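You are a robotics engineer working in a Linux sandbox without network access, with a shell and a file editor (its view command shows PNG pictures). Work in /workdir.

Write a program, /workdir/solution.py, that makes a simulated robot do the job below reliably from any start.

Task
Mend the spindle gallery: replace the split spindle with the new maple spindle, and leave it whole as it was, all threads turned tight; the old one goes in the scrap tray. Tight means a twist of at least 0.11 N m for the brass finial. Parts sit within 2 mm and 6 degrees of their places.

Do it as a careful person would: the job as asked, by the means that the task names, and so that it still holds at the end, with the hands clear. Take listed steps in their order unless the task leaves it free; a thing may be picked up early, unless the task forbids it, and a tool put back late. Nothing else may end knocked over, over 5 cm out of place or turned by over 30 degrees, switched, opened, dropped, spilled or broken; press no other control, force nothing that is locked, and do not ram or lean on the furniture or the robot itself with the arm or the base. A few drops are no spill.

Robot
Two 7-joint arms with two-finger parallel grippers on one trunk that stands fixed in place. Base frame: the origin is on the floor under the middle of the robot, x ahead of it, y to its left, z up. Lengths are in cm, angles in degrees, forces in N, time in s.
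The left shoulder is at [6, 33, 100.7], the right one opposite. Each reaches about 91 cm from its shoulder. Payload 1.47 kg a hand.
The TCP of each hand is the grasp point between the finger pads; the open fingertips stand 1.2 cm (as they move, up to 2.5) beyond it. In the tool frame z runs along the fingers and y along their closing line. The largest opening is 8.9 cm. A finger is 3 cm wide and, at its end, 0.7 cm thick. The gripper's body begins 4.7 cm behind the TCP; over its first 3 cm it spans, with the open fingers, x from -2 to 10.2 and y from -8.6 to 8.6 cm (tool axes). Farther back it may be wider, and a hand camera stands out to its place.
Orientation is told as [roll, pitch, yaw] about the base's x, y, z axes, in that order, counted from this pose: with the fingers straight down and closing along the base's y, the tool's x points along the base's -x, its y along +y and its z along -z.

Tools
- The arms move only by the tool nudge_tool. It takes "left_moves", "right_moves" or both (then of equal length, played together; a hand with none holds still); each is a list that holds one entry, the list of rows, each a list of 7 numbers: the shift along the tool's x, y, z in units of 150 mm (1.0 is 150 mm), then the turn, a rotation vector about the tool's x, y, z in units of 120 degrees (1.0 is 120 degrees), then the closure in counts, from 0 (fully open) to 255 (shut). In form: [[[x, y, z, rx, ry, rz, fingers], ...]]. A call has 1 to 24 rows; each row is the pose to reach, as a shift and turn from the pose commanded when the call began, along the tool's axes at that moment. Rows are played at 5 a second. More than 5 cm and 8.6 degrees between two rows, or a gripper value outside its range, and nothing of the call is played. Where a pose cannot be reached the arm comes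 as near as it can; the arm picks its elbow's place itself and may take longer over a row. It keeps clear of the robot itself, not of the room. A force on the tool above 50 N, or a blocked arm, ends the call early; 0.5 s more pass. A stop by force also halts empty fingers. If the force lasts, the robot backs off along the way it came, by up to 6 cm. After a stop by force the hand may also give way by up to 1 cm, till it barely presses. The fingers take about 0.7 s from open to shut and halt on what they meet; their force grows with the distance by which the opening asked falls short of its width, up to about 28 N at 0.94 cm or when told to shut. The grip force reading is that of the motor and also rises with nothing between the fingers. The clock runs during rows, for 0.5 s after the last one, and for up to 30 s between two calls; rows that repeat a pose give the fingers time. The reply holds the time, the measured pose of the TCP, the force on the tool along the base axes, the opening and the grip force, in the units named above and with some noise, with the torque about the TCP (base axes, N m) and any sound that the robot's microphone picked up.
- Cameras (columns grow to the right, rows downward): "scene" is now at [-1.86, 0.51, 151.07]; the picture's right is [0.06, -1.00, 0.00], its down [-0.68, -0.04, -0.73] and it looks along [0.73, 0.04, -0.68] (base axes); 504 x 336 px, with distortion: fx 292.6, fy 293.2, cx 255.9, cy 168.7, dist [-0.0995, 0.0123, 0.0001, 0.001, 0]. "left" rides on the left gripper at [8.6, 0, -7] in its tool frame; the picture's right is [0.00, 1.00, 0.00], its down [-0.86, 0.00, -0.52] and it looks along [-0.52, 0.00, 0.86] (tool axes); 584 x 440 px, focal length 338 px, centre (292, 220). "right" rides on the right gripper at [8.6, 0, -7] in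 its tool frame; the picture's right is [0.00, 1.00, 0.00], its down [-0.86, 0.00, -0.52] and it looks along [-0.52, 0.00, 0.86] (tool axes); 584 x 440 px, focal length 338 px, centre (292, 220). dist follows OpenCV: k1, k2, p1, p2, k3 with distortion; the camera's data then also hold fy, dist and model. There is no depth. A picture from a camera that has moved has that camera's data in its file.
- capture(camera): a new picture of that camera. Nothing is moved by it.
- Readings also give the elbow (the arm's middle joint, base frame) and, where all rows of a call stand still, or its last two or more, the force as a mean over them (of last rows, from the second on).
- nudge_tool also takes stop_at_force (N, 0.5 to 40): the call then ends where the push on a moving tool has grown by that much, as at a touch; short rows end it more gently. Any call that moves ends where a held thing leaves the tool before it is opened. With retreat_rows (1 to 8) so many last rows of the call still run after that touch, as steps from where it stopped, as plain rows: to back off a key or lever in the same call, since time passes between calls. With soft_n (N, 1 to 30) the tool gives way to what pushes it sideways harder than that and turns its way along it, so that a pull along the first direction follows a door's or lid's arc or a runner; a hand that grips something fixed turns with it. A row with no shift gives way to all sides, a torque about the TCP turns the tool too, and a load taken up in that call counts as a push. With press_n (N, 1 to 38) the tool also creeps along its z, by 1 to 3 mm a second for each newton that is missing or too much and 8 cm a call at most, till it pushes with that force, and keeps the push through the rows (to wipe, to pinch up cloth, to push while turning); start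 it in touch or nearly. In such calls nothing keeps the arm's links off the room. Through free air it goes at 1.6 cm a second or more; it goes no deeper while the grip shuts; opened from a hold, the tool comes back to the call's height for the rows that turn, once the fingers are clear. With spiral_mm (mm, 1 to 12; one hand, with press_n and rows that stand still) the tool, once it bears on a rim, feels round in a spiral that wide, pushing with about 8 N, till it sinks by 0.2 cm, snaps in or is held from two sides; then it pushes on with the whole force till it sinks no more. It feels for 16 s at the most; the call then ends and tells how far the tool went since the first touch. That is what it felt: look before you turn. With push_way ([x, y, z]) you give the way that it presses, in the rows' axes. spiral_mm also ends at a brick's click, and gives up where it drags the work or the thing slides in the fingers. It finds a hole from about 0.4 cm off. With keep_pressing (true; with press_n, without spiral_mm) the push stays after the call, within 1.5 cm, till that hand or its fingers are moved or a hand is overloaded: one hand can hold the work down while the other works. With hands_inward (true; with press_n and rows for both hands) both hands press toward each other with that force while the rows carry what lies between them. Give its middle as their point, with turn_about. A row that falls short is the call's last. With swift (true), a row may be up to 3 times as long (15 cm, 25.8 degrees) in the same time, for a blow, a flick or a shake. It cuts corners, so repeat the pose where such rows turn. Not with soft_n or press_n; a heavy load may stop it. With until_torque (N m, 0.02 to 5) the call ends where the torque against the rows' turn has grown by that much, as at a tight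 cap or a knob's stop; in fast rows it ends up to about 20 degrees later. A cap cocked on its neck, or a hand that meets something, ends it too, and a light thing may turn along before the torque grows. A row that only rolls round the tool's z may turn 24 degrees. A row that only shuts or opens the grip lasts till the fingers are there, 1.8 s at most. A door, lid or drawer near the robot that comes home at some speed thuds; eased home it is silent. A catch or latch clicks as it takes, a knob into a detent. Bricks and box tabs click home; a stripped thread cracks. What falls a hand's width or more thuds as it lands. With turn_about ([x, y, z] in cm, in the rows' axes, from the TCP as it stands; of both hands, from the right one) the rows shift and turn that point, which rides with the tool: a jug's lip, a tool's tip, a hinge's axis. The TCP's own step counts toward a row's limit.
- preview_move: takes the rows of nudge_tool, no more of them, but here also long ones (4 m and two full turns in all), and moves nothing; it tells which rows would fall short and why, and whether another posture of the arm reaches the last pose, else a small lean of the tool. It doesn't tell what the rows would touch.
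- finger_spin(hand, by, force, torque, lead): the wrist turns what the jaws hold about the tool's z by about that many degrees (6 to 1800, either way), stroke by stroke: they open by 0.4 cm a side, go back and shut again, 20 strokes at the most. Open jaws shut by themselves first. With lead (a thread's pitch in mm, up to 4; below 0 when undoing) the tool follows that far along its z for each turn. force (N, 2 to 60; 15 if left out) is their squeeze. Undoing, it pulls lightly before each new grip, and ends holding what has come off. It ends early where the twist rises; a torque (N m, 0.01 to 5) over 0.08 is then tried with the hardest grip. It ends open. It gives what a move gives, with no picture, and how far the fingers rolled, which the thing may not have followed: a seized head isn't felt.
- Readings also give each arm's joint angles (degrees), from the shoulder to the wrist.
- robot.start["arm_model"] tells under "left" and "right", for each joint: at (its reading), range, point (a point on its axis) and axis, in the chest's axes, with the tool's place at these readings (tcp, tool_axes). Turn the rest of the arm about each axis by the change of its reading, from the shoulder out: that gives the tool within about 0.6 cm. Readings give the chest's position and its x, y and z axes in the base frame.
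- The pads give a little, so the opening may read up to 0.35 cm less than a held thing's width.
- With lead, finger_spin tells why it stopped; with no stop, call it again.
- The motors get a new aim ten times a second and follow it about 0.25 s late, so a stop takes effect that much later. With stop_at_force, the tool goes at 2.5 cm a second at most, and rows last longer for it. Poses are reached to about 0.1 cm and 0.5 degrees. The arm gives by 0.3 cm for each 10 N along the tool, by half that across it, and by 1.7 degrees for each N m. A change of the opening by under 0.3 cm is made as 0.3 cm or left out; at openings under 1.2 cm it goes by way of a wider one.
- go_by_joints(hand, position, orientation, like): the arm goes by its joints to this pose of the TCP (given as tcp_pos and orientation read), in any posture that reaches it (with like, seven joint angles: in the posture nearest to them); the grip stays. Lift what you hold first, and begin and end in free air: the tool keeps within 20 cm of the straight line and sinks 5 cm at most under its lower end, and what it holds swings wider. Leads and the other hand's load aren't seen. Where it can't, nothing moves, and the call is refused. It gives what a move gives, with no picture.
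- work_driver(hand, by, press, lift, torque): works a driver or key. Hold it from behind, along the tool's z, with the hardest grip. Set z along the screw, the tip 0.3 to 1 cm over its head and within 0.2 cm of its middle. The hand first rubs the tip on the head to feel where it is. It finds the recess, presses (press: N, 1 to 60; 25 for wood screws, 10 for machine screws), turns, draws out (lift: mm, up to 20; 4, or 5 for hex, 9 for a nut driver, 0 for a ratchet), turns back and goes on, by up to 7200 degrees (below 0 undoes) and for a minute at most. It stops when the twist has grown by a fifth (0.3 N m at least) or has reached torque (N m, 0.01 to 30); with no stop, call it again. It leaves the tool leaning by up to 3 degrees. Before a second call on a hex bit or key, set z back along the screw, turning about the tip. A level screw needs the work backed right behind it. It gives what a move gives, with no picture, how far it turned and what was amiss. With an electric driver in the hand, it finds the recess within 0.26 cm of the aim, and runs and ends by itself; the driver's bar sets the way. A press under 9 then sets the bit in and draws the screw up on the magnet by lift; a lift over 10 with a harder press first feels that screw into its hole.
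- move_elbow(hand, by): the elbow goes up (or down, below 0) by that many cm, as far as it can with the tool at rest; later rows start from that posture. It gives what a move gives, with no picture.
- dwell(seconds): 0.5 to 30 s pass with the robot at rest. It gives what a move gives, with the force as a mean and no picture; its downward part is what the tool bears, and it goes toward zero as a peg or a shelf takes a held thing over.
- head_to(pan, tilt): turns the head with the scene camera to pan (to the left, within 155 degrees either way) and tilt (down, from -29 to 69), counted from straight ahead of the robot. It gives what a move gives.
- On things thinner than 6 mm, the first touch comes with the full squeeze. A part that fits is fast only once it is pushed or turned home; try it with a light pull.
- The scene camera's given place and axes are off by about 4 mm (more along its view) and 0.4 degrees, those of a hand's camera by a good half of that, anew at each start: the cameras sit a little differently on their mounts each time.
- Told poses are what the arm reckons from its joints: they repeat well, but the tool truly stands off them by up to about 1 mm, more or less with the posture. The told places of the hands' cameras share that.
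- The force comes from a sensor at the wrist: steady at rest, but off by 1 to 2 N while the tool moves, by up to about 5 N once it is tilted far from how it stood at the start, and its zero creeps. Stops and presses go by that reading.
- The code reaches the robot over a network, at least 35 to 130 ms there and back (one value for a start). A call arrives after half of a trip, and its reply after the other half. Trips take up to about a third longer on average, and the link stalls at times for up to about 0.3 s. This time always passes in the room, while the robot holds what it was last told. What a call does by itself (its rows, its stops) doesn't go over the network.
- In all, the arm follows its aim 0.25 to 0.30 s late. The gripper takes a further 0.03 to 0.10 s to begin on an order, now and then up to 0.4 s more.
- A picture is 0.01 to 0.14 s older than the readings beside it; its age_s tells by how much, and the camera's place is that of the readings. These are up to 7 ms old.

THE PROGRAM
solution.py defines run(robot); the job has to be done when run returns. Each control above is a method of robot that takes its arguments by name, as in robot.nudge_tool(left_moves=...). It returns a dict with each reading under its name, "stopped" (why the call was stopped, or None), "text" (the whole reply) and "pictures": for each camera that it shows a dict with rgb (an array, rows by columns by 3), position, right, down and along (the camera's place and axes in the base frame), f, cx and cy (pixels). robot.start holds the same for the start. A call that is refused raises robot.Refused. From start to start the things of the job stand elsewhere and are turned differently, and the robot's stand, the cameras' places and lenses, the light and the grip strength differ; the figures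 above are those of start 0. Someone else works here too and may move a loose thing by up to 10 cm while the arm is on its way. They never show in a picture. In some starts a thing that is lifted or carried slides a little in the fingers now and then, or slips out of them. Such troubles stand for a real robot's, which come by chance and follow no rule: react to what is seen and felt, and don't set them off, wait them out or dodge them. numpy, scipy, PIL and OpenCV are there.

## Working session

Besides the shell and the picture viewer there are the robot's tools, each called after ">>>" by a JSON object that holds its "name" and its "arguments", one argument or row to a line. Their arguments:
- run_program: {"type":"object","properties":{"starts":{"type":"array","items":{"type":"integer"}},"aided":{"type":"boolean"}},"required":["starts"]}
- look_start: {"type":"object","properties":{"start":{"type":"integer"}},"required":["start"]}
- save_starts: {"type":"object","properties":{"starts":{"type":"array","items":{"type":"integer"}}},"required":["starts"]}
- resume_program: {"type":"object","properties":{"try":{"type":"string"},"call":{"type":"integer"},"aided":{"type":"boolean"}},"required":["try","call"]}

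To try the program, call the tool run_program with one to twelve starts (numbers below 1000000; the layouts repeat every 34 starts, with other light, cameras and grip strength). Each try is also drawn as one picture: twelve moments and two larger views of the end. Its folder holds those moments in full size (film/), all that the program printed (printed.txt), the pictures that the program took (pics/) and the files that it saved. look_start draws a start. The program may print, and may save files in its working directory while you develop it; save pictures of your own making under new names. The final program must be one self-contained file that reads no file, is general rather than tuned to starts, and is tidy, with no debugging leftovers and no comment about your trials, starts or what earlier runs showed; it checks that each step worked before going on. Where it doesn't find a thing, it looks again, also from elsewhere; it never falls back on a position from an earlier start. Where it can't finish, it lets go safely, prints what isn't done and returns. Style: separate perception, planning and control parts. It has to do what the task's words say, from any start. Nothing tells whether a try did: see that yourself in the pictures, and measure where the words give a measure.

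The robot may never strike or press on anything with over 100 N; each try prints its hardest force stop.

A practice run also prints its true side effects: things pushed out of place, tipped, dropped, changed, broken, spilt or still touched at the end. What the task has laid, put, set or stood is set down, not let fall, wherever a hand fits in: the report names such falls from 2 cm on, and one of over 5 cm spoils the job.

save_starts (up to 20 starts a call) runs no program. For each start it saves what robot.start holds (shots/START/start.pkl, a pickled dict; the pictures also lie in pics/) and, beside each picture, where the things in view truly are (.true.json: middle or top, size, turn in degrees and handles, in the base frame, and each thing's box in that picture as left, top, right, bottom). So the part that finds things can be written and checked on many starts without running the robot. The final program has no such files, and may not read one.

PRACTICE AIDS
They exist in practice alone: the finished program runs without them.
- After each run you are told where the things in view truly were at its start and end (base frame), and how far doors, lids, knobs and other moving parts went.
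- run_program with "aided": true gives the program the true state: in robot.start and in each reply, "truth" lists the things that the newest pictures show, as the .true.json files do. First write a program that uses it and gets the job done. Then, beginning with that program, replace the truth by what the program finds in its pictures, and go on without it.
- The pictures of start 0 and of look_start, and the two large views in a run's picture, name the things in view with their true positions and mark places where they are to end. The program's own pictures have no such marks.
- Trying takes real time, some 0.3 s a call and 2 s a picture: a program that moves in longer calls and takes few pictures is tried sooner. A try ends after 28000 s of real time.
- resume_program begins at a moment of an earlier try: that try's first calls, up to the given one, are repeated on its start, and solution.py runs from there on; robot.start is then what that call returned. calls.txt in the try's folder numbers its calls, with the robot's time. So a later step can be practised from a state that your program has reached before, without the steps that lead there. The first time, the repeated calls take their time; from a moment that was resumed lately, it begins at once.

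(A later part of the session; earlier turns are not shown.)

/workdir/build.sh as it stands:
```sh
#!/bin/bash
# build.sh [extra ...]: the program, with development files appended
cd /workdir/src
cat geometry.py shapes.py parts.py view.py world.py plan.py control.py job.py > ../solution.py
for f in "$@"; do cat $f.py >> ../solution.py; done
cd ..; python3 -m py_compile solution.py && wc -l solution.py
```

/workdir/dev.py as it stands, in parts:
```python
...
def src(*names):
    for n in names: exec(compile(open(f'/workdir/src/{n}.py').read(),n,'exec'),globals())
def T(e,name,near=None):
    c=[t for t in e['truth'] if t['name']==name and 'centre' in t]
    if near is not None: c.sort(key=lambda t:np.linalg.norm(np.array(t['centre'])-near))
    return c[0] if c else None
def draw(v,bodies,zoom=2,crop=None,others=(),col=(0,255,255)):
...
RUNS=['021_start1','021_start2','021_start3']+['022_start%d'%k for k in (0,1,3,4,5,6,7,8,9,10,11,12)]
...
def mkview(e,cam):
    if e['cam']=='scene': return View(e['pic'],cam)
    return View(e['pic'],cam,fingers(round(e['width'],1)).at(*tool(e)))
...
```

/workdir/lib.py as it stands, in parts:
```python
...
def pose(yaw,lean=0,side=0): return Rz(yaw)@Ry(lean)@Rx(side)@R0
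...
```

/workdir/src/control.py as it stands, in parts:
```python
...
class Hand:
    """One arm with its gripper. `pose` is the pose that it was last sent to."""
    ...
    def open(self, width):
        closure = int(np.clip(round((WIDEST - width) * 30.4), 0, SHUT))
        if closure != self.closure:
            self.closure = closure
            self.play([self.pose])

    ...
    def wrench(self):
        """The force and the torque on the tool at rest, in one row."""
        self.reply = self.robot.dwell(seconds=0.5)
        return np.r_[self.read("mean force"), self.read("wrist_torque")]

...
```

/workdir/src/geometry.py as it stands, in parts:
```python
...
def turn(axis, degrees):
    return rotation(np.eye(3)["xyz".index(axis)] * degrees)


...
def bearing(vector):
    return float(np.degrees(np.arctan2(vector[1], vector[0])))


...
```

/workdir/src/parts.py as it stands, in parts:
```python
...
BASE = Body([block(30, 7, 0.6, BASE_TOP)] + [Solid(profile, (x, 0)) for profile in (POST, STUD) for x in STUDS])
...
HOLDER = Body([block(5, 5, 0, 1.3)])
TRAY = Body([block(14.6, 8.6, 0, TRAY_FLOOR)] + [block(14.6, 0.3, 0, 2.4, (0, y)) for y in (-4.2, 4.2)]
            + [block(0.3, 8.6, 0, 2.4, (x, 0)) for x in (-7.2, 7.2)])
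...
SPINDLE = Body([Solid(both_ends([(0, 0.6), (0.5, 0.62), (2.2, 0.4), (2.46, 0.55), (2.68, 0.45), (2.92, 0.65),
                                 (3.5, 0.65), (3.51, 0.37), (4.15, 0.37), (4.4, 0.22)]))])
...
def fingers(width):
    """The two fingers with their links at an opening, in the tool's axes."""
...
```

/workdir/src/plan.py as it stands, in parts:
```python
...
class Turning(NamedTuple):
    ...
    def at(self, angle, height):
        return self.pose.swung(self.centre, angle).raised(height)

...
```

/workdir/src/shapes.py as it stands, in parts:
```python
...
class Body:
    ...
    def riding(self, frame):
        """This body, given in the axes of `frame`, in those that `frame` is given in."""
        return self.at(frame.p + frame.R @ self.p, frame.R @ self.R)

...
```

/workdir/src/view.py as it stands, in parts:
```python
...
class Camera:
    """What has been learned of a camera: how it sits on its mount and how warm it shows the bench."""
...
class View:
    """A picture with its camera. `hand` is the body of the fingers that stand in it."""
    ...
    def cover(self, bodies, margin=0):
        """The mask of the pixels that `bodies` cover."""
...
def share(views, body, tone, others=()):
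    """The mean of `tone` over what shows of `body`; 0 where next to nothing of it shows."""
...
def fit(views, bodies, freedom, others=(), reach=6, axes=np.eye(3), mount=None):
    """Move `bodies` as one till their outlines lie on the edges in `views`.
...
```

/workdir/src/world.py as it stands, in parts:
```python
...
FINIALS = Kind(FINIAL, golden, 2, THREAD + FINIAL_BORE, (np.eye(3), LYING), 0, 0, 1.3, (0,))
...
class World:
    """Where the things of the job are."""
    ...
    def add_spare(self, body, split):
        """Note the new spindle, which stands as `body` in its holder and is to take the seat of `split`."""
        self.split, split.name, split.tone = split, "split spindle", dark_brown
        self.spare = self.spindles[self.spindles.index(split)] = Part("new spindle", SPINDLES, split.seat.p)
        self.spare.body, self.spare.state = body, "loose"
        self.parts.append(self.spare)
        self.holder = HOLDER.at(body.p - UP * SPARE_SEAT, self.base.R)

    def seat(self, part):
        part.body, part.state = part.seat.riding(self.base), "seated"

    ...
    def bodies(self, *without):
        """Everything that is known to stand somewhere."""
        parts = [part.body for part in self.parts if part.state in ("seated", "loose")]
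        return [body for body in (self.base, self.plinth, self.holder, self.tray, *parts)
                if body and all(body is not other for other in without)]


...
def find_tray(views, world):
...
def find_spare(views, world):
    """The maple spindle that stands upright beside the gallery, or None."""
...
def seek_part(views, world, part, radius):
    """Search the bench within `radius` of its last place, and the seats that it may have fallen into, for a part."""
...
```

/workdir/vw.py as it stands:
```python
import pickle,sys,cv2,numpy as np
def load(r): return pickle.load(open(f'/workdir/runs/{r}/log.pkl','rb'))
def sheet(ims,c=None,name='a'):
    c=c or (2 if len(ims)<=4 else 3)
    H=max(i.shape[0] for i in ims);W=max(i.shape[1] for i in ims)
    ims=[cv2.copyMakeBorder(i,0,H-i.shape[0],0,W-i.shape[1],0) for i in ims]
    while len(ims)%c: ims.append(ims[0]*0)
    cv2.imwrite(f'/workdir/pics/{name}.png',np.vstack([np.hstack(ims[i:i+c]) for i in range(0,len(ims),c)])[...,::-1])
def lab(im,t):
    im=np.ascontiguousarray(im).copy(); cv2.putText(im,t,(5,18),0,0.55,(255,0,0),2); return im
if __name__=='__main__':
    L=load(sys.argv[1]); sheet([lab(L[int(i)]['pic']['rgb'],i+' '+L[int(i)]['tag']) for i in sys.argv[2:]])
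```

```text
   split spindle left  [4.2 0.  8.7] y270 l0 o3.3 -> 0 [-24.5   4.8   3.9] y180 l62 o3.3 route (5, np.float64(91.1)) 0.1s
   new spindle left  [23.5  3.   7.7] y270 l0 o3.3 -> 0 [4.2 0.  8.7] y270 l0 o3.3 route (5, np.float64(91.1)) 0.1s
   rail left  [ 3.5 11.5  3.1] y90 l25 o4.6 -> 0 [-2.5 -0.  12.7] y90 l25 o4.6 route (3, np.float64(96.5)) 0.0s
   left finial left  [26.  11.5  2.8] y270 l0 o4.2 -> 0 [12.8  0.  13.8] y285 l0 o4.2 route (3, np.float64(96.2)) 0.1s
   right finial right  [-13.6  11.5   3.1] y90 l15 o4.2 -> 0 [-13.2   0.1  14.1] y255 l15 o4.2 route (3, np.float64(96.5)) 0.1s
(65, -4)
   right finial right span 240 [-12.8  -0.   13.8] y195 l0 o4.3 -> 0 [-14.   11.5   2.8] y90 l0 o4.2 route (3, np.float64(96.2)) 0.1s
   left finial left span 240 [12.8  0.  13.8] y165 l0 o4.3 -> 0 [26.  11.5  2.8] y270 l0 o4.2 route (3, np.float64(96.2)) 0.1s
   rail left  [-2.5 -0.  12.7] y90 l25 o4.6 -> 0 [ 3.5 11.5  3.1] y90 l25 o4.6 route (3, np.float64(96.5)) 0.1s
   split spindle right  [4.2 0.  8.7] y90 l0 o3.3 -> 0 [-24.5   4.8   3.9] y180 l62 o3.3 route (5, np.float64(91.1)) 0.1s
   new spindle left  [23.5  3.   7.7] y270 l0 o3.3 -> 0 [4.2 0.  8.7] y270 l0 o3.3 route (5, np.float64(91.1)) 0.1s
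   rail left  [ 3.5 11.5  3.1] y90 l25 o4.6 -> 0 [-2.5 -0.  12.7] y90 l25 o4.6 route (3, np.float64(96.5)) 0.0s
   left finial left  [26.  11.5  2.8] y270 l0 o4.2 -> 0 [12.8  0.  13.8] y285 l0 o4.2 route (3, np.float64(96.2)) 0.1s
   right finial right  [-14.   11.5   2.8] y90 l0 o4.2 -> 0 [-12.8  -0.   13.8] y315 l0 o4.2 route (3, np.float64(96.2)) 0.1s
(55, 11)
   right finial right span 240 [-12.8  -0.   13.8] y210 l0 o4.3 -> 0 [-14.   11.5   2.8] y90 l0 o4.2 route (3, np.float64(96.2)) 0.1s
   left finial left span 240 [12.8  0.  13.8] y165 l0 o4.3 -> 0 [26.  11.5  2.8] y270 l0 o4.2 route (3, np.float64(96.2)) 0.1s
   rail left  [-2.5 -0.  12.7] y90 l25 o4.6 -> 0 [ 3.5 11.5  3.1] y90 l25 o4.6 route (3, np.float64(96.5)) 0.1s
   split spindle left  [4.2 0.  8.7] y270 l0 o3.3 -> 0 [-24.5   4.8   3.9] y180 l62 o3.3 route (5, np.float64(91.1)) 0.1s
   new spindle left  [23.5  3.   7.7] y270 l0 o3.3 -> 0 [4.2 0.  8.7] y270 l0 o3.3 route (5, np.float64(91.1)) 0.1s
   rail left  [ 3.5 11.5  3.1] y90 l25 o4.6 -> 0 [-2.5 -0.  12.7] y90 l25 o4.6 route (3, np.float64(96.5)) 0.0s
   left finial left  [26.  11.5  2.8] y270 l0 o4.2 -> 0 [12.8  0.  13.8] y285 l0 o4.2 route (3, np.float64(96.2)) 0.1s
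   right finial right  [-14.   11.5   2.8] y90 l0 o4.2 -> 0 [-12.8  -0.   13.8] y330 l0 o4.2 route (3, np.float64(96.2)) 0.1s
(65, 1)
   right finial right span 240 [-12.8  -0.   13.8] y195 l0 o4.3 -> 0 [-14.   11.5   2.8] y90 l0 o4.2 route (3, np.float64(96.2)) 0.1s
   left finial left span 240 [12.8  0.  13.8] y165 l0 o4.3 -> 0 [26.  11.5  2.8] y270 l0 o4.2 route (3, np.float64(96.2)) 0.1s
   rail left  [-2.5 -0.  12.7] y90 l25 o4.6 -> 0 [ 3.5 11.5  3.1] y90 l25 o4.6 route (3, np.float64(96.5)) 0.1s
   split spindle left  [4.2 0.  8.7] y270 l0 o3.3 -> 0 [-24.5   4.8   3.9] y180 l62 o3.3 route (5, np.float64(91.1)) 0.1s
   new spindle left  [23.5  3.   7.7] y270 l0 o3.3 -> 0 [4.2 0.  8.7] y270 l0 o3.3 route (5, np.float64(91.1)) 0.1s
   rail left  [ 3.5 11.5  3.1] y90 l25 o4.6 -> 0 [-2.5 -0.  12.7] y90 l25 o4.6 route (3, np.float64(96.5)) 0.0s
   left finial left  [26.  11.5  2.8] y270 l0 o4.2 -> 0 [12.8  0.  13.8] y285 l0 o4.2 route (3, np.float64(96.2)) 0.1s
   right finial right  [-14.   11.5   2.8] y90 l0 o4.2 -> 0 [-12.8  -0.   13.8] y315 l0 o4.2 route (3, np.float64(96.2)) 0.1s
(65, 11)
   right finial right span 120 [-12.9   0.2  14. ] y210 l10 o4.3 -> 0 [-13.7  11.5   3. ] y90 l10 o4.2 route (3, np.float64(96.4)) 0.1s
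   left finial left span 240 [12.8  0.  13.8] y165 l0 o4.3 -> 0 [26.  11.5  2.8] y270 l0 o4.2 route (3, np.float64(96.2)) 0.1s
   rail left  [-2.5 -0.  12.7] y90 l25 o4.6 -> 0 [ 3.5 11.5  3.1] y90 l25 o4.6 route (3, np.float64(96.5)) 0.1s
   split spindle left  [4.2 0.  8.7] y270 l0 o3.3 -> 0 [-24.5   4.8   3.9] y180 l62 o3.3 route (5, np.float64(91.1)) 0.1s
   new spindle left  [23.5  3.   7.7] y270 l0 o3.3 -> 0 [4.2 0.  8.7] y270 l0 o3.3 route (5, np.float64(91.1)) 0.1s
   rail left  [ 3.5 11.5  3.1] y90 l25 o4.6 -> 0 [-2.5 -0.  12.7] y90 l25 o4.6 route (3, np.float64(96.5)) 0.0s
   left finial left  [26.  11.5  2.8] y270 l0 o4.2 -> 0 [12.8  0.  13.8] y285 l0 o4.2 route (3, np.float64(96.2)) 0.1s
   right finial right  [-14.   11.5   2.8] y90 l0 o4.2 -> 0 [-12.8  -0.   13.8] y270 l0 o4.2 route (3, np.float64(96.2)) 0.1s
(70, 16)
   right finial left span 90 [-12.6   0.4  14.1] y150 l15 o4.3 -> 0 [-14.4  11.5   3.1] y270 l15 o4.2 route (3, np.float64(96.5)) 0.1s
   left finial left span 240 [12.8  0.  13.8] y180 l0 o4.3 -> 0 [26.  11.5  2.8] y270 l0 o4.2 route (3, np.float64(96.2)) 0.1s
   rail left  [-2.5 -0.  12.7] y90 l25 o4.6 -> 0 [ 3.5 11.5  3.1] y90 l25 o4.6 route (3, np.float64(96.5)) 0.1s
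   split spindle left  [4.2 0.  8.7] y270 l0 o3.3 -> 0 [-24.5   4.8   3.9] y180 l62 o3.3 route (5, np.float64(91.1)) 0.1s
   new spindle left  [23.5  3.   7.7] y270 l0 o3.3 -> 0 [4.2 0.  8.7] y270 l0 o3.3 route (5, np.float64(91.1)) 0.1s
   rail left  [ 3.5 11.5  3.1] y90 l25 o4.6 -> 0 [-2.5 -0.  12.7] y90 l25 o4.6 route (3, np.float64(96.5)) 0.0s
   left finial left  [26.  11.5  2.8] y270 l0 o4.2 -> 0 [12.8  0.  13.8] y300 l0 o4.2 route (3, np.float64(96.2)) 0.1s
   right finial left  [-14.3  11.5   3. ] y270 l10 o4.2 -> 0 [-12.9   0.2  14. ] y195 l10 o4.2 route (3, np.float64(96.4)) 0.1s
(60, 6)
   right finial right span 240 [-12.8  -0.   13.8] y210 l0 o4.3 -> 0 [-14.   11.5   2.8] y90 l0 o4.2 route (3, np.float64(96.2)) 0.1s
   left finial left span 240 [12.8  0.  13.8] y165 l0 o4.3 -> 0 [26.  11.5  2.8] y270 l0 o4.2 route (3, np.float64(96.2)) 0.1s
   rail left  [-2.5 -0.  12.7] y90 l25 o4.6 -> 0 [ 3.5 11.5  3.1] y90 l25 o4.6 route (3, np.float64(96.5)) 0.1s
   split spindle left  [4.2 0.  8.7] y270 l0 o3.3 -> 0 [-24.5   4.8   3.9] y180 l62 o3.3 route (5, np.float64(91.1)) 0.1s
   new spindle left  [23.5  3.   7.7] y270 l0 o3.3 -> 0 [4.2 0.  8.7] y270 l0 o3.3 route (5, np.float64(91.1)) 0.1s
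   rail left  [ 3.5 11.5  3.1] y90 l25 o4.6 -> 0 [-2.5 -0.  12.7] y90 l25 o4.6 route (3, np.float64(96.5)) 0.0s
   left finial left  [26.  11.5  2.8] y270 l0 o4.2 -> 0 [12.8  0.  13.8] y285 l0 o4.2 route (3, np.float64(96.2)) 0.1s
   right finial right  [-14.   11.5   2.8] y90 l0 o4.2 -> 0 [-12.8  -0.   13.8] y330 l0 o4.2 route (3, np.float64(96.2)) 0.1s
(60, 1)
   right finial right span 240 [-12.8  -0.   13.8] y195 l0 o4.3 -> 0 [-14.   11.5   2.8] y90 l0 o4.2 route (3, np.float64(96.2)) 0.1s
   left finial left span 240 [12.8  0.  13.8] y165 l0 o4.3 -> 0 [26.  11.5  2.8] y270 l0 o4.2 route (3, np.float64(96.2)) 0.1s
   rail left  [-2.5 -0.  12.7] y90 l25 o4.6 -> 0 [ 3.5 11.5  3.1] y90 l25 o4.6 route (3, np.float64(96.5)) 0.1s
   split spindle right  [4.2 0.  8.7] y90 l0 o3.3 -> 0 [-24.5   4.8   3.9] y180 l62 o3.3 route (5, np.float64(91.1)) 0.1s
   new spindle left  [23.5  3.   7.7] y270 l0 o3.3 -> 0 [4.2 0.  8.7] y270 l0 o3.3 route (5, np.float64(91.1)) 0.1s
   rail left  [ 3.5 11.5  3.1] y90 l25 o4.6 -> 0 [-2.5 -0.  12.7] y90 l25 o4.6 route (3, np.float64(96.5)) 0.0s
   left finial left  [26.  11.5  2.8] y270 l0 o4.2 -> 0 [12.8  0.  13.8] y285 l0 o4.2 route (3, np.float64(96.2)) 0.1s
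   right finial right  [-14.   11.5   2.8] y90 l0 o4.2 -> 0 [-12.8  -0.   13.8] y315 l0 o4.2 route (3, np.float64(96.2)) 0.1s
(65, 6)
   right finial right span 240 [-12.8  -0.   13.8] y210 l0 o4.3 -> 0 [-14.   11.5   2.8] y90 l0 o4.2 route (3, np.float64(96.2)) 0.1s
   left finial left span 240 [12.8  0.  13.8] y165 l0 o4.3 -> 0 [26.  11.5  2.8] y270 l0 o4.2 route (3, np.float64(96.2)) 0.1s
   rail left  [-2.5 -0.  12.7] y90 l25 o4.6 -> 0 [ 3.5 11.5  3.1] y90 l25 o4.6 route (3, np.float64(96.5)) 0.1s
   split spindle left  [4.2 0.  8.7] y270 l0 o3.3 -> 0 [-24.5   4.8   3.9] y180 l62 o3.3 route (5, np.float64(91.1)) 0.1s
   new spindle left  [23.5  3.   7.7] y270 l0 o3.3 -> 0 [4.2 0.  8.7] y270 l0 o3.3 route (5, np.float64(91.1)) 0.1s
   rail left  [ 3.5 11.5  3.1] y90 l25 o4.6 -> 0 [-2.5 -0.  12.7] y90 l25 o4.6 route (3, np.float64(96.5)) 0.0s
   left finial left  [26.  11.5  2.8] y270 l0 o4.2 -> 0 [12.8  0.  13.8] y285 l0 o4.2 route (3, np.float64(96.2)) 0.1s
   right finial right  [-14.   11.5   2.8] y90 l0 o4.2 -> 0 [-12.8  -0.   13.8] y330 l0 o4.2 route (3, np.float64(96.2)) 0.1s
```

```bash
cd /workdir && df -h . | tail -1 && du -sh runs && cat > src/log.py <<'EOF'


# ---- development only ----
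import pickle, sys, time, traceback
np.set_printoptions(precision=2, suppress=True, linewidth=200)
LOG, TRACE, STATE = [], open('trace.txt', 'w'), {'t': 0, 'n': 0, 'truth': []}
def tr(*a): print('%4d %4.0f' % (STATE['n'], STATE['t']), *a, file=TRACE); TRACE.flush()
class Spy:
    def __init__(s, r): s.r, s.start, s.Refused = r, r.start, r.Refused
    def __getattr__(s, name):
        f = getattr(s.r, name)
        def call(**kw):
            r = f(**kw); STATE['n'] += 1; STATE['t'] = r.get('time_s', STATE['t'])
            if name == 'capture': STATE['truth'] = r.get('truth', [])
            for l in r['text'].split('\n'):
                if 'sound' in l or 'heard' in l or 'thud' in l or 'crack' in l: tr('SOUND', l)
            if r.get('stopped'): tr('STOP', r['stopped'][:90])
            if name == 'preview_move' and 'short' in r['text']: tr('PREVIEW', r['text'][:150])
            return r
        return call
NAMES = {'rail': 'gallery rail', 'left finial': 'brass finial', 'right finial': 'brass finial', 'new spindle': 'new maple spindle'}
def err(part, body):
    if body is None: return None
    c = [t for t in STATE['truth'] if t['name'] == NAMES.get(part.name, part.name) and 'centre' in t]
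    if not c: return 'at %s' % body.p
    p = body.p + (0.12 * body.R[:, 2] if part.kind is FINIALS else 0)
    t = min(c, key=lambda t: np.linalg.norm(p - t['centre']))
    return 'err %s tilt %.0f/%s' % (p - t['centre'], np.degrees(np.arccos(np.clip(body.R[2, 2], -1, 1))), t['tilt'])
def ps(p): return '%s y%.0f l%.1f' % (p.p, p.yaw, p.lean)
def wrapf(owner, name, after=None, before=None):
    f = owner[name] if isinstance(owner, dict) else getattr(owner, name)
    def g(*a, **k):
        if before: before(*a, **k)
        r = f(*a, **k)
        if after: after(r, *a, **k)
        return r
    owner.__setitem__(name, g) if isinstance(owner, dict) else setattr(owner, name, g)
def pr(b): return None if b is None else (b.p, b.R)
def keep(view, job, *a, **k):
    w = job.world; pic = dict(view.picture); pic['rgb'] = cv2.imencode('.png', pic['rgb'])[1]
    tag = '/'.join(f.name for f in traceback.extract_stack()[-7:-2] if f.name not in ('g', 'call', '<lambda>', '<listcomp>', 'run', 'real_run'))
    cam = 'scene' if 'dist' in pic and np.any(pic['dist']) else job.hand.side
    LOG.append(dict(tag=tag, n=STATE['n'], cam=cam, pic=pic, truth=STATE['truth'], tool=pr(job.hand.tool), width=job.hand.width, hold=pr(job.hold), load=job.load and job.load.name,
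        mount=job.cameras[cam].mount.copy(), cast=job.cameras[cam].cast,
        world=w and dict(base=pr(w.base), tray=pr(w.tray), holder=pr(w.holder), parts=[(p.name, p.state, pr(p.body), p.seat.p) for p in w.parts])))
    tr('  pic', len(LOG) - 1, tag)
G_ = globals()
wrapf(Arms, 'look', keep); wrapf(Arms, 'look_from_head', keep)
wrapf(G_, 'match_part', lambda r, v, w, part, b, s: tr('  match', part.name, 'mark %.2f moved' % r[1], r[0].p - b.p, err(part, r[0])) if sys._getframe(2).f_code.co_name == 'sight' else None)
wrapf(G_, 'see_hold', lambda r, v, w, part, tool, hold: tr('  hold', part.name, r and (r.p - hold.p), err(part, (r or hold).riding(tool))))
wrapf(G_, 'seek_part', lambda r, v, w, part, rad: tr('  seek', part.name, rad, r and r.p, err(part, r)))
wrapf(G_, 'calibrate', lambda r, v, w, c: tr('  cal', r, c.mount, w.base.p, '%.2f' % bearing(w.base.R[:, 0])))
wrapf(G_, 'see_seat', lambda r, v, w, part, l: tr('  seat', r.p, 'base', w.base.p, '%.2f' % bearing(w.base.R[:, 0])))
wrapf(G_, 'plan_grasp', lambda r, w, goal, *a: tr('grasp', goal.part.name, type(goal).__name__, r and (r.side, ps(r.pose), round(r.opening, 1))))
wrapf(Job, 'bring', before=lambda s, part, goal: tr('BRING', part.name, goal.__name__, part.state))
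wrapf(Job, 'set_down', before=lambda s, goal, t, g: tr('set_down', t.p, ps(g.pose)))
wrapf(Job, 'insert', before=lambda s, goal, t, g: tr('insert', t.p, ps(g.pose)))
wrapf(Job, 'thread_takes', lambda r, s, z: tr('  thread takes', r))
wrapf(Job, 'note', before=lambda s, part, m: tr('MISHAP', part.name, m, ps(s.hand.pose), s.hand.width))
wrapf(Arms, 'let_go', before=lambda s, o, st: tr('  let go', s.hold.riding(s.hand.tool).p, st))
_feel = Hand.feel_down
def feel(s, by, limit):
    z0, p0, rows, w = s.wrench(), s.pose, [], s.wrench
    def wr():
        r = w(); rows.append(np.r_[s.pose.p - p0.p, s.pose.yaw - p0.yaw, r - z0]); return r
    s.wrench = wr
    try: _feel(s, by, limit)
    finally: del s.wrench
    for r in rows:
        if np.abs(r[4:7]).max() > 0.8 or np.abs(r[7:]).max() > 0.08 or r is rows[-1]: tr('     ', r)
Hand.feel_down = feel
real_run = run
def run(robot):
    t = time.process_time()
    try: real_run(Spy(robot))
    finally:
        tr('cpu %.0f' % (time.process_time() - t)); pickle.dump(LOG, open('log.pkl', 'wb'))
EOF
./build.sh log
```

```text
/dev/vda        252G  2.7G   79G   4% /
1.2G	runs
1703 solution.py
```

>>> {"name": "run_program", "arguments": {
  "starts": [2,5],
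  "aided": true
}}

```text
start 2: the program ran to its end; ended at 573 s after 431 calls; force stops 0; side effects: none; picture: runs/027_start2/film.png
truly, at the start (base frame, cm): maple spindle middle [55.0, 19.5, 86.1], turned -90.0 degrees; new maple spindle middle [52.0, 34.5, 85.1], turned -90.0 degrees; maple spindle middle [55.0, 11.0, 86.1], turned -90.0 degrees; maple spindle middle [55.0, 6.7, 86.1], turned -90.0 degrees; maple spindle middle [55.0, 2.5, 86.1], turned -90.0 degrees; gallery rail middle [55.0, 11.0, 90.3], turned -90.0 degrees; brass finial middle [55.0, 23.8, 92.7], turned -90.0 degrees; brass finial middle [55.0, -1.8, 92.7], turned -90.0 degrees; split spindle middle [55.0, 15.2, 86.1], turned -90.0 degrees; scrap tray top [52.0, -13.5, 80.4], turned -90.0 degrees; gallery base middle [55.0, 11.0, 86.3], turned -90.0 degrees; lid middle [70.5, -15.5, 99.3], turned -110.0 degrees; scrap tray middle [52.0, -13.5, 81.2], turned -90.0 degrees
truly, at the end (base frame, cm): maple spindle middle [55.0, 19.6, 86.1], turned -90.0 degrees; new maple spindle middle [55.0, 15.4, 86.1], turned -90.0 degrees; maple spindle middle [54.9, 11.1, 86.1], turned -90.0 degrees; maple spindle middle [54.9, 6.9, 86.1], turned -90.0 degrees; maple spindle middle [54.9, 2.6, 86.1], turned -90.0 degrees; gallery rail middle [42.4, 16.0, 80.7], turned -93.0 degrees; brass finial middle [43.5, 37.1, 81.7], turned -105.0 degrees; brass finial middle [43.5, -3.0, 81.7], turned 31.0 degrees; split spindle middle [52.5, -13.9, 81.1], turned -91.0 degrees; scrap tray top [52.0, -13.7, 80.4], turned -90.0 degrees; lid middle [70.5, -15.5, 99.3], turned -110.0 degrees; scrap tray middle [52.0, -13.7, 81.2], turned -90.0 degrees; dyed maple slat middle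 [71.0, 65.5, 82.8], turned -90.0 degrees
With the rail: stopped in row 6 (left hand): the held thing left the tool. Trying again.
With the rail: the rail is not where it was. Trying again.
Stopped: the rail cannot be taken where it lies. Not done: put the rail back; screw both finials on tight; check the whole.

start 5: the program ran to its end; ended at 101 s after 70 calls; force stops 0; side effects: none; picture: runs/027_start5/film.png
truly, at the start (base frame, cm): maple spindle middle [70.0, 24.5, 86.1], turned -90.0 degrees; new maple spindle middle [67.0, 39.5, 85.1], turned -90.0 degrees; maple spindle middle [70.0, 16.0, 86.1], turned -90.0 degrees; maple spindle middle [70.0, 11.8, 86.1], turned -90.0 degrees; maple spindle middle [70.0, 7.5, 86.1], turned -90.0 degrees; gallery rail middle [70.0, 16.0, 90.3], turned -90.0 degrees; brass finial middle [70.0, 28.8, 92.7], turned -90.0 degrees; brass finial middle [70.0, 3.2, 92.7], turned -90.0 degrees; split spindle middle [70.0, 20.3, 86.1], turned -90.0 degrees; scrap tray top [67.0, -8.5, 80.4], turned -90.0 degrees
truly, at the end (base frame, cm): maple spindle middle [70.0, 24.5, 86.1], turned -90.0 degrees; new maple spindle middle [67.0, 39.5, 85.1], turned -90.0 degrees; maple spindle middle [70.0, 16.0, 86.1], turned -90.0 degrees; maple spindle middle [70.0, 11.8, 86.1], turned -90.0 degrees; maple spindle middle [70.0, 7.5, 86.1], turned -90.0 degrees; gallery rail middle [70.0, 16.0, 90.3], turned -90.0 degrees; brass finial middle [70.0, 28.8, 92.7], turned -90.0 degrees; brass finial middle [70.0, 3.2, 92.7], turned -90.0 degrees; split spindle middle [70.0, 20.3, 86.1], turned -90.0 degrees; scrap tray top [67.0, -8.5, 80.4], turned -90.0 degrees
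Stopped: the tray, the new spindle or the split one is not to be seen. Not done: find the gallery, the new spindle and the tray; take off the finials; take off the rail; lay the split spindle in the tray; set in the new spindle; put the rail back; screw both finials on tight; check the whole.
```

```bash
cd /workdir; cut -c1-170 runs/027_start2/trace.txt; cut -c1-170 runs/027_start5/trace.txt
```

```text
   5    9   pic 0 survey/spot_gallery/views
   9   14   pic 1 survey/study/look_at
  13   20   pic 2 <module>/survey/study
  16   23   pic 3 <module>/survey/study
  19   27   pic 4 <module>/survey/study
  19   27   cal True [-0.21 -0.11 -0.23 -0.02  0.14  0.18] [55.   11.09 79.93] 90.03
  26   39   pic 5 survey/study/look_at
  30   44   pic 6 <module>/survey/study
  33   48   pic 7 <module>/survey/study
  36   52   pic 8 <module>/survey/study
  36   52   cal True [-0.05 -0.19  0.55 -0.07  0.31  0.24] [55.02 11.02 79.94] 90.06
  36   52 BRING right finial parking seated
  41   58   pic 9 bring/unscrew/approach
  94  146   pic 10 bring/put/check_hold
  94  146   hold right finial [0.01 0.03 0.06] err [ 0.11  0.01 -0.14] tilt 1/0
  94  146 set_down [43.55 -3.01 81.54] [43.55 -3.02 82.82] y90 l-0.7
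  99  160   pic 11 bring/put/set_down/check_hold
  99  160   hold right finial [-0.   -0.08 -0.01] err [ 0.07  0.12 -0.16] tilt 0/0
 115  173   let go [43.56 -2.92 81.48] loose
 118  176   pic 12 bring/put/set_down
 118  176   match right finial mark 0.83 moved [ 0.03 -0.05  0.01] err [ 0.1   0.03 -0.1 ] tilt 0/0
 118  176 BRING left finial parking seated
 126  189   pic 13 bring/unscrew/approach
 177  278   pic 14 bring/put/check_hold
 177  278   hold left finial [0.09 0.04 0.04] err [ 0.02  0.06 -0.17] tilt 1/0
 177  278 set_down [43.41 37.05 81.54] [43.41 36.98 82.79] y270 l-0.7
 181  286   pic 15 bring/put/set_down/check_hold
 181  286   hold left finial [-0.05  0.04  0.03] err [-0.02  0.03 -0.22] tilt 0/1
 198  300   let go [43.45 37.11 81.44] loose
 201  303   pic 16 bring/put/set_down
 201  303   match left finial mark 0.80 moved [0.03 0.06 0.01] err [-0.02  0.07 -0.14] tilt 0/0
 201  303 BRING rail parking seated
 201  303 grasp rail Bench ('left', '[54.97  8.62 92.63] y90 l25.0', np.float64(4.6))
 207  313   pic 17 bring/take/approach
 225  329   pic 18 bring/put/check_hold
 225  329   hold rail [0.08 0.01 0.06] err [ 0.01 -0.06 -0.05] tilt 0/0
 225  329 set_down [43.45 17.05 80.64] [43.46 14.71 83.07] y90 l25.3
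 229  337   pic 19 bring/put/set_down/check_hold
 229  337   hold rail [-0.04  0.01 -0.02] err [-0.03 -0.02 -0.1 ] tilt 1/1
 245  350   let go [43.55 17.07 80.6 ] loose
 248  352   pic 20 bring/put/set_down
 248  352   match rail mark 0.80 moved [-0.04 -0.03 -0.01] err [ 0.01 -0.07 -0.11] tilt 0/0
 248  352 BRING split spindle Tray seated
 248  352 grasp split spindle Tray ('left', '[54.87 15.38 88.66] y270 l0.0', np.float64(3.3))
 254  362   pic 21 bring/take/approach
 264  373   pic 22 bring/put/check_hold
 264  373   hold split spindle [-0.    0.02  0.03] err [-0.02 -0.02 -0.11] tilt 0/0
 264  373 set_down [ 52.57 -14.88  82.61] [ 50.22 -14.88  83.85] y180 l62.2
 270  383   pic 23 bring/put/set_down/check_hold
 270  383   hold split spindle [-0.1  -0.1  -0.01] err [ 0.09  0.12 -0.05] tilt 62/62
 287  397   let go [ 52.58 -14.92  82.55] lost
 294  406   pic 24 bring/find/look_at
 297  408   pic 25 bring/find/look_at
 297  408   seek split spindle 14 [ 52.5  -13.86  80.59] err [-0.    0.04 -0.51] tilt 90/90
 297  408 BRING new spindle Seat loose
 297  408 grasp new spindle Seat ('left', '[51.98 34.56 87.66] y270 l0.0', np.float64(3.3))
 302  417   pic 26 fill_row/bring/take/approach
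 302  417   match new spindle mark 0.71 moved [ 0.03  0.02 -0.  ] err [ 0.02  0.08 -0.07] tilt 0/0
 306  422   pic 27 fill_row/bring/take/approach
 306  422   match new spindle mark 0.75 moved [ 0.02  0.05 -0.01] err [ 0.03  0.12 -0.07] tilt 0/0
 315  429   pic 28 fill_row/bring/put/check_hold
 315  429   hold new spindle [-0.05  0.04  0.  ] err [ 0.01  0.03 -0.08] tilt 0/0
 315  429 insert [54.92 15.42 86.04] [54.92 15.48 88.66] y270 l-0.1
 319  433   pic 29 bring/put/insert/check_hold
 319  433   hold new spindle [0.   0.01 0.06] err [ 0.    0.1  -0.13] tilt 0/0
 323  436   pic 30 bring/put/insert
 323  436   seat [54.93 15.41 86.04] base [54.93 11.16 79.94] 89.99
 365  476       [ 0.    0.   -1.4   0.   -1.28 -0.15 -0.08 -0.06  0.13  0.  ]
 365  476       [-0.05 -0.01 -1.8   0.   -0.19  0.14  1.36 -0.05  0.01 -0.01]
 365  476       [-0.05 -0.01 -1.9   0.   -0.47  0.2   2.64 -0.04  0.02 -0.01]
 365  476   let go [54.99 15.4  85.99] seated
 368  479   pic 31 bring/put/insert
 368  479   match new spindle mark 0.70 moved [0.08 0.04 0.  ] err [ 0.01  0.05 -0.06] tilt 0/0
 373  486   pic 32 <module>/fill_row/look_at
 373  486   match maple spindle mark 0.81 moved [ 0.01  0.05 -0.  ] err [ 0.04  0.11 -0.06] tilt 0/0
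 373  486   match maple spindle mark 0.74 moved [0.02 0.03 0.  ] err [ 0.04  0.04 -0.06] tilt 0/0
 373  486   match maple spindle mark 0.80 moved [ 0.01  0.01 -0.  ] err [ 0.04  0.07 -0.06] tilt 0/0
 373  486   match new spindle mark 0.76 moved [0.05 0.03 0.  ] err [-0.02  0.03 -0.06] tilt 0/0
 373  486   match maple spindle mark 0.76 moved [ 0.01 -0.02  0.  ] err [-0.06  0.04 -0.06] tilt 0/0
 373  486 BRING maple spindle Seat seated
 373  486 BRING maple spindle Seat seated
 373  486 BRING maple spindle Seat seated
 373  486 BRING new spindle Seat seated
 373  486 BRING maple spindle Seat seated
 373  486 BRING rail Seat loose
 373  486 grasp rail Seat ('left', '[43.52 14.58 82.99] y90 l25.0', np.float64(4.6))
 378  500   pic 33 bring/take/approach
 378  500   match rail mark 0.86 moved [ 0.02  0.01 -0.  ] err [ 0.03 -0.05 -0.12] tilt 0/0
 382  503   pic 34 bring/take/approach
 382  503   match rail mark 0.51 moved [-0.01 -0.    0.  ] err [ 0.03 -0.06 -0.12] tilt 0/0
 397  516   pic 35 bring/put/check_hold
 397  516   hold rail [ 0.   -0.03 -0.01] err [ 0.01 -0.03 -0.12] tilt 0/0
 397  516 insert [54.93 11.16 90.24] [54.93  8.7  92.63] y90 l25.0
 399  517 STOP stopped in row 6 (left hand): the held thing left the tool; the commanded pose is now the 
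 399  517 MISHAP rail stopped in row 6 (left hand): the held thing left the tool [43.57 14.62 94.6 ] y90 l25.0 0.0
 400  518   let go [43.55 17.08 92.18] lost
 407  527   pic 36 bring/find/look_at
 410  528   pic 37 bring/find/look_at
 410  528   seek rail 14 [42.43 16.11 80.64] err [ 0.03  0.11 -0.06] tilt 0/0
 410  528 grasp rail Seat ('left', '[42.29 13.66 83.04] y87 l25.0', np.float64(4.6))
 415  546   pic 38 bring/take/approach
 415  546   match rail mark 0.86 moved [-0.05 -0.09 -0.02] err [-0.02  0.02 -0.07] tilt 0/0
 418  549   pic 39 bring/take/approach
 418  549   match rail mark 0.33 moved [ 0.02  0.05 -0.01] err [ 0.    0.07 -0.09] tilt 0/0
 418  549 MISHAP rail the rail is not where it was [42.24 13.57 83.02] y87 l25.0 4.68
 425  559   pic 40 bring/find/look_at
 428  561   pic 41 bring/find/look_at
 428  561   seek rail 14 [41.93 16.19 80.22] err [-0.47  0.19 -0.48] tilt 85/0
 428  561 grasp rail Seat None
 428  561 grasp rail Bench None
 428  561 grasp rail Bench None
 428  561 grasp rail Bench None
 431  573 cpu 22
   5    9   pic 0 survey/spot_gallery/views
   9   14   pic 1 survey/study/look_at
  13   20   pic 2 <module>/survey/study
  16   24   pic 3 <module>/survey/study
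  19   28   pic 4 <module>/survey/study
  19   28   cal True [-0.    0.03  0.36 -0.13  0.06 -0.3 ] [69.89 16.03 79.86] 89.98
  26   40   pic 5 survey/study/look_at
  30   46   pic 6 <module>/survey/study
  33   49   pic 7 <module>/survey/study
  36   53   pic 8 <module>/survey/study
  36   53   cal True [-0.01 -0.05 -0.31  0.22  0.08 -0.03] [69.95 16.06 79.94] 90.00
  40   60   pic 9 <module>/survey/look_at
  43   64   pic 10 <module>/survey/look_at
  50   72   pic 11 <module>/survey/look_at
  53   75   pic 12 <module>/survey/look_at
  60   86   pic 13 <module>/survey/look_at
  67   96   pic 14 <module>/survey/look_at
  70  101 cpu 5
```

```bash
cd /workdir && cat > rp.py <<'EOF'
from dev import *
src('geometry','shapes','parts','view','world','plan'); from dev import *
def entry(r,i): return load(r)[i]
def rview(e):
    c=Camera(); c.mount=e['mount'].copy(); c.cast=e['cast']; pic=dict(e['pic']); pic['rgb']=cv2.imdecode(pic['rgb'],1)
    return View(pic,c,None if e['cam']=='scene' else rtool(e))
def rtool(e): return fingers(round(e['width'],1)).at(*e['tool'])
def rworld(e):
    s=e['world']; w=World(BASE.at(*s['base'])); w.tray=s['tray'] and TRAY.at(*s['tray'])
    P=s['parts']
    if len(P)>8: w.add_spare(SPINDLE.at(*P[8][2]),[p for p,q in zip(w.parts,P) if q[0]=='split spindle'][0]); w.holder=HOLDER.at(*s['holder'])
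    for p,q in zip(w.parts,P): p.state=q[1]; p.body=p.kind.shape.at(*q[2])
    w.clutter=lambda b:0
    return w
def part_of(w,name): return [p for p in w.parts if p.name==name][0]
def show(items,name='a'):
    ims=[]
    for e,extra in items:
        v=rview(e); ims.append(lab(draw(v,extra,1) if extra else v.picture['rgb'],'%d %s'%(e['n'],e['tag'][-30:])))
    sheet(ims,name=name)
if __name__=='__main__':
    L=load(sys.argv[1]); show([(L[int(i)],[]) for i in sys.argv[2:]])
EOF
cat > z.py <<'EOF'
from rp import *
L=load('027_start5'); w=rworld(L[9]); V=[rview(e) for e in L[1:]]
for k in (0,1,2,3,4,5,6,7): V[k].mount[:]=L[14 if L[14]['cam']==L[k+1]['cam'] else 13]['mount'] if 0 else [x for x in L[9:] if x['cam']==L[k+1]['cam']][0]['mount']
for n in (8,14):
  print(find_tray(V[:n],w), find_spare(V[:n],w), np.array([share(V[:n],p.body,dark_brown,w.bodies(p.body)) for p in w.spindles]))
M=load('027_start2')
show([(L[1],[]),(L[5],[]),(L[9],[]),(M[39],[rworld(M[39]).rail.body]),(M[40],[]),(M[41],[])])
EOF
python3 z.py
```

```text
<dev.Body object at 0x7f825a9db290> <dev.Body object at 0x7f825a9db5f0> [0.88 0.64 0.65 0.86 0.35]
<dev.Body object at 0x7f825a9e1bb0> <dev.Body object at 0x7f825a9e1610> [0.83 0.63 0.68 0.85 0.54]
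```

View /workdir/pics/a.png

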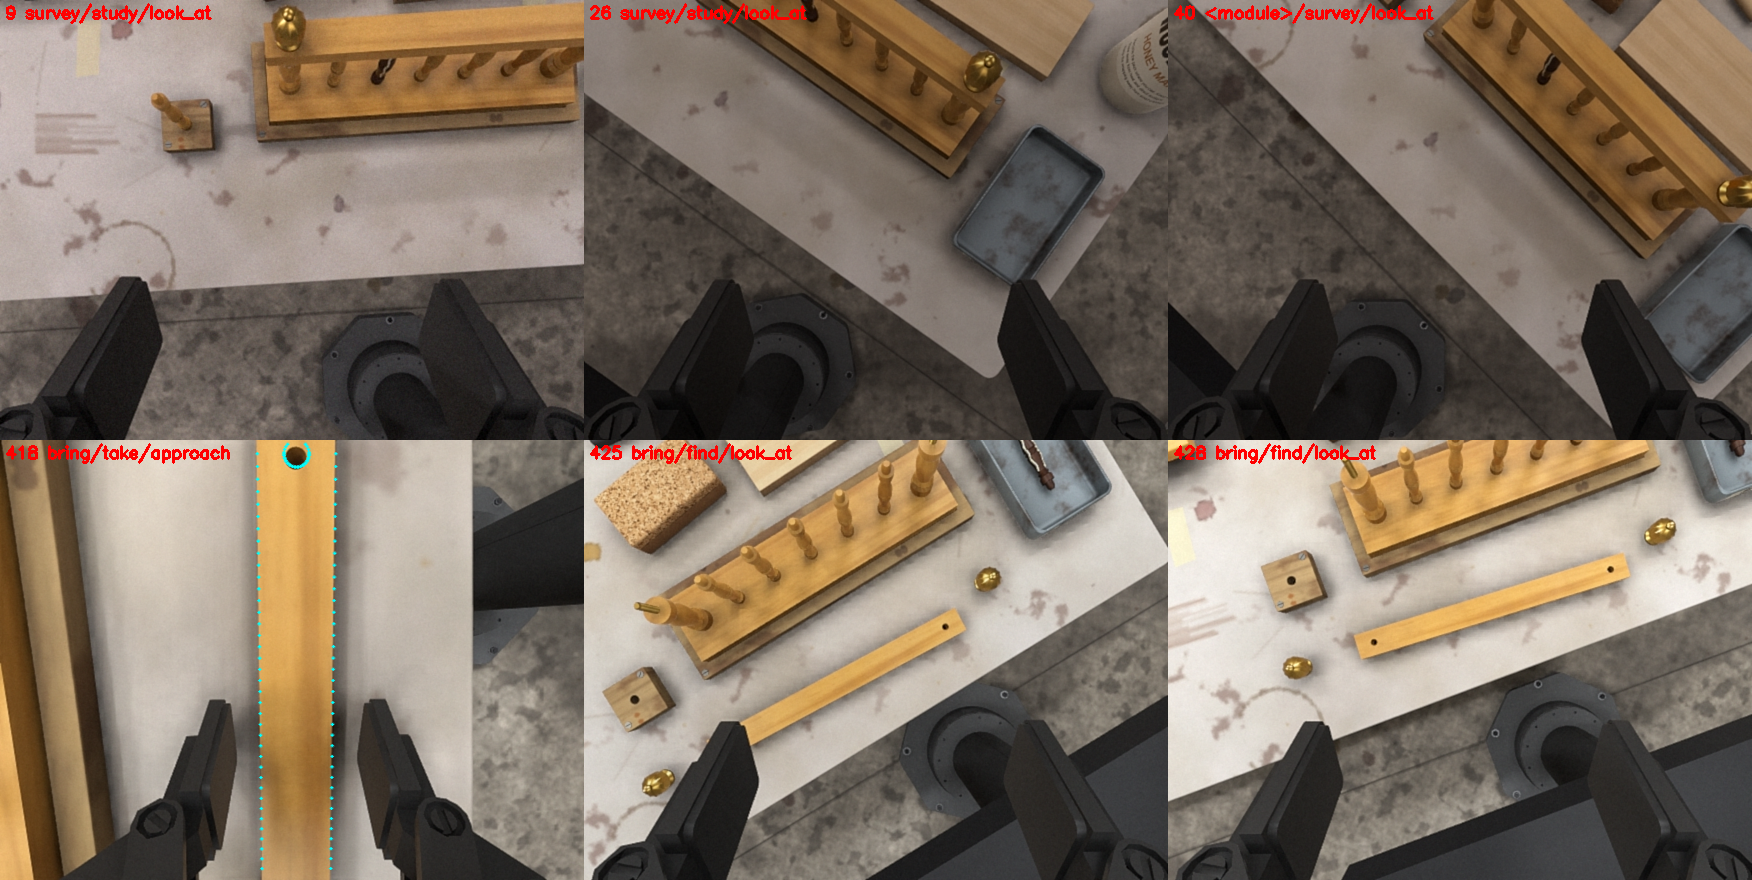

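```bash
cd /workdir && cat > z.py <<'EOF'
from rp import *
M=load('027_start2')
for i in (33,34,39):
    e=M[i]; w=rworld(e); v=rview(e); b=w.rail.body; known=w.bodies(b)
    f=fit([v],[b],(.4,.4,.03,0,0,3),known,12); m=v.cover([b])>0
    print(i,f[1],share([v],f[0],golden,known),np.percentile(v.warmth[m],[10,50,90]),e['cast'],np.percentile(v.rgb[m],50,axis=0))
e=M[41]; w=rworld(e); V=[rview(M[40]),rview(M[41])]
import dev
mp=dev.match_part
def spy(v,w,p,b,s):
    r=mp(v,w,p,b,s); print('  ',b.p,b.R[2],'->',r[0].p,r[0].R[2],'%.2f'%r[1],'%.2f'%share(v,r[0],golden,w.bodies())); return r
dev.match_part=spy
seek_part(V,w,w.rail,14)
# tones in all logs
cal=pickle.load(open('cal.pkl','rb'))
for r in RUNS[3:]+['027_start2','027_start5']:
    L=load(r); G=np.array(T(L[0],'gallery rail')['centre'])*[1,1,0]+[0,0,80]
    if r<'027':
        cams={c:Camera() for c in('left','right')}
        for c in cams: cams[c].mount=cal.get((r,c),np.zeros(6))
        V=[mkview(e,cams[e['cam']]) for e in L if e['tag'] in('overview','survey')]
    else: V=[rview(e) for e in L[1:9]]
    W=World(BASE.at(G,turn('z',90)))
    print(r[4:],np.array([share(V,p.body,lambda v:np.log(v.light+.01),W.bodies(p.body)) for p in W.spindles]),np.array([share(V,p.body,lambda v:v.warmth,W.bodies(p.body)) for p in W.spindles]),np.array([share(V,p.body,lambda v:np.log((v.rgb[...,1]+5)/(v.rgb[...,2]+5)),W.bodies(p.body)) for p in W.spindles]))
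EOF
python3 z.py
```

```text
33 0.863345968507101 0.6039453811115689 [0.54 0.71 0.81] 0.07827053 [199.76 153.68  89.35]
34 0.879791312697922 0.34691814581553143 [0.57 0.74 0.86] 0.07827053 [224.45 168.21  96.2 ]
39 0.8786717423135985 0.2261666917707771 [0.56 0.74 0.86] 0.07827053 [203.24 152.9   86.58]
   [42.53 16.17 80.64] [0. 0. 1.] -> [42.44 16.12 80.65] [0. 0. 1.] 0.44 0.30
   [42.53 16.17 80.64] [0. 0. 1.] -> [42.44 16.12 80.65] [0. 0. 1.] 0.43 0.30
   [42.53 19.17 80.64] [0. 0. 1.] -> [42.61 19.21 80.65] [0. 0. 1.] 0.29 0.23
   [42.53 19.17 80.64] [0. 0. 1.] -> [42.61 19.21 80.65] [0. 0. 1.] 0.28 0.23
   [42.28 16.17 81.24] [0. 1. 0.] -> [41.93 16.19 80.22] [0.   1.   0.08] 0.57 0.81
   [42.28 16.17 81.24] [0. 1. 0.] -> [41.93 16.19 80.23] [-0.    1.   -0.08] 0.56 0.83
   [42.53 19.17 81.24] [0. 1. 0.] -> [42.06 18.35 80.26] [0.   1.   0.08] 0.46 0.53
   [42.53 19.17 81.24] [0. 1. 0.] -> [42.06 18.35 80.26] [-0.    1.   -0.08] 0.49 0.57
   [42.03  6.67 94.54] [-1.  0.  0.] -> [42.14  6.74 94.54] [-1.  0.  0.] 0.15 0.48
   [42.03  6.67 94.54] [-1.  0.  0.] -> [42.09  6.54 94.54] [-1.  0.  0.] 0.14 0.45
   [41.53 25.42 94.54] [-1.  0.  0.] -> [41.5  25.45 94.54] [-1.  0.  0.] 0.11 0.32
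   [41.53 25.42 94.54] [-1.  0.  0.] -> [41.49 25.45 94.53] [-1.  0.  0.] 0.11 0.32
start0 [-0.73 -0.71 -0.8  -1.27 -0.67] [0.87 0.88 0.88 0.65 0.84] [0.64 0.67 0.69 0.47 0.65]
start1 [-0.52 -0.61 -0.63 -1.27 -0.56] [0.91 0.92 0.93 0.68 0.84] [0.73 0.73 0.74 0.51 0.66]
start3 [-0.62 -0.73 -0.76 -1.43 -0.66] [0.87 0.93 0.92 0.7  0.81] [0.63 0.7  0.69 0.48 0.6 ]
start4 [-0.53 -0.59 -0.57 -1.11 -0.51] [0.85 0.88 0.89 0.65 0.81] [0.65 0.68 0.69 0.46 0.63]
start5 [-0.8  -0.82 -0.79 -1.37 -0.74] [0.86 0.93 0.93 0.71 0.85] [0.69 0.74 0.74 0.54 0.68]
start6 [-0.56 -0.62 -0.58 -1.24 -0.51] [0.92 0.92 0.93 0.7  0.83] [0.69 0.69 0.69 0.47 0.61]
start7 [-0.53 -0.65 -0.64 -1.22 -0.6 ] [0.87 0.92 0.92 0.67 0.83] [0.62 0.67 0.66 0.42 0.59]
start8 [-0.61 -0.7  -0.73 -1.21 -0.67] [0.86 0.93 0.93 0.69 0.84] [0.72 0.8  0.8  0.61 0.74]
start9 [-0.73 -0.69 -0.74 -1.13 -0.65] [0.87 0.87 0.85 0.61 0.85] [0.65 0.66 0.64 0.42 0.63]
start10 [-0.52 -0.57 -0.59 -1.13 -0.53] [0.89 0.89 0.91 0.66 0.82] [0.7  0.68 0.69 0.46 0.6 ]
start11 [-0.55 -0.59 -0.51 -1.26 -0.51] [0.93 0.94 0.95 0.72 0.87] [0.8  0.81 0.82 0.6  0.74]
start12 [-0.55 -0.69 -0.69 -1.3  -0.63] [0.83 0.93 0.93 0.68 0.83] [0.66 0.75 0.74 0.52 0.65]
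start2 [-0.73 -0.66 -0.64 -1.14 -0.66] [0.94 0.91 0.9  0.7  0.85] [0.75 0.73 0.72 0.53 0.66]
start5 [-0.92 -0.82 -0.83 -1.32 -0.72] [0.96 0.92 0.93 0.67 0.86] [0.79 0.75 0.74 0.5  0.66]
```

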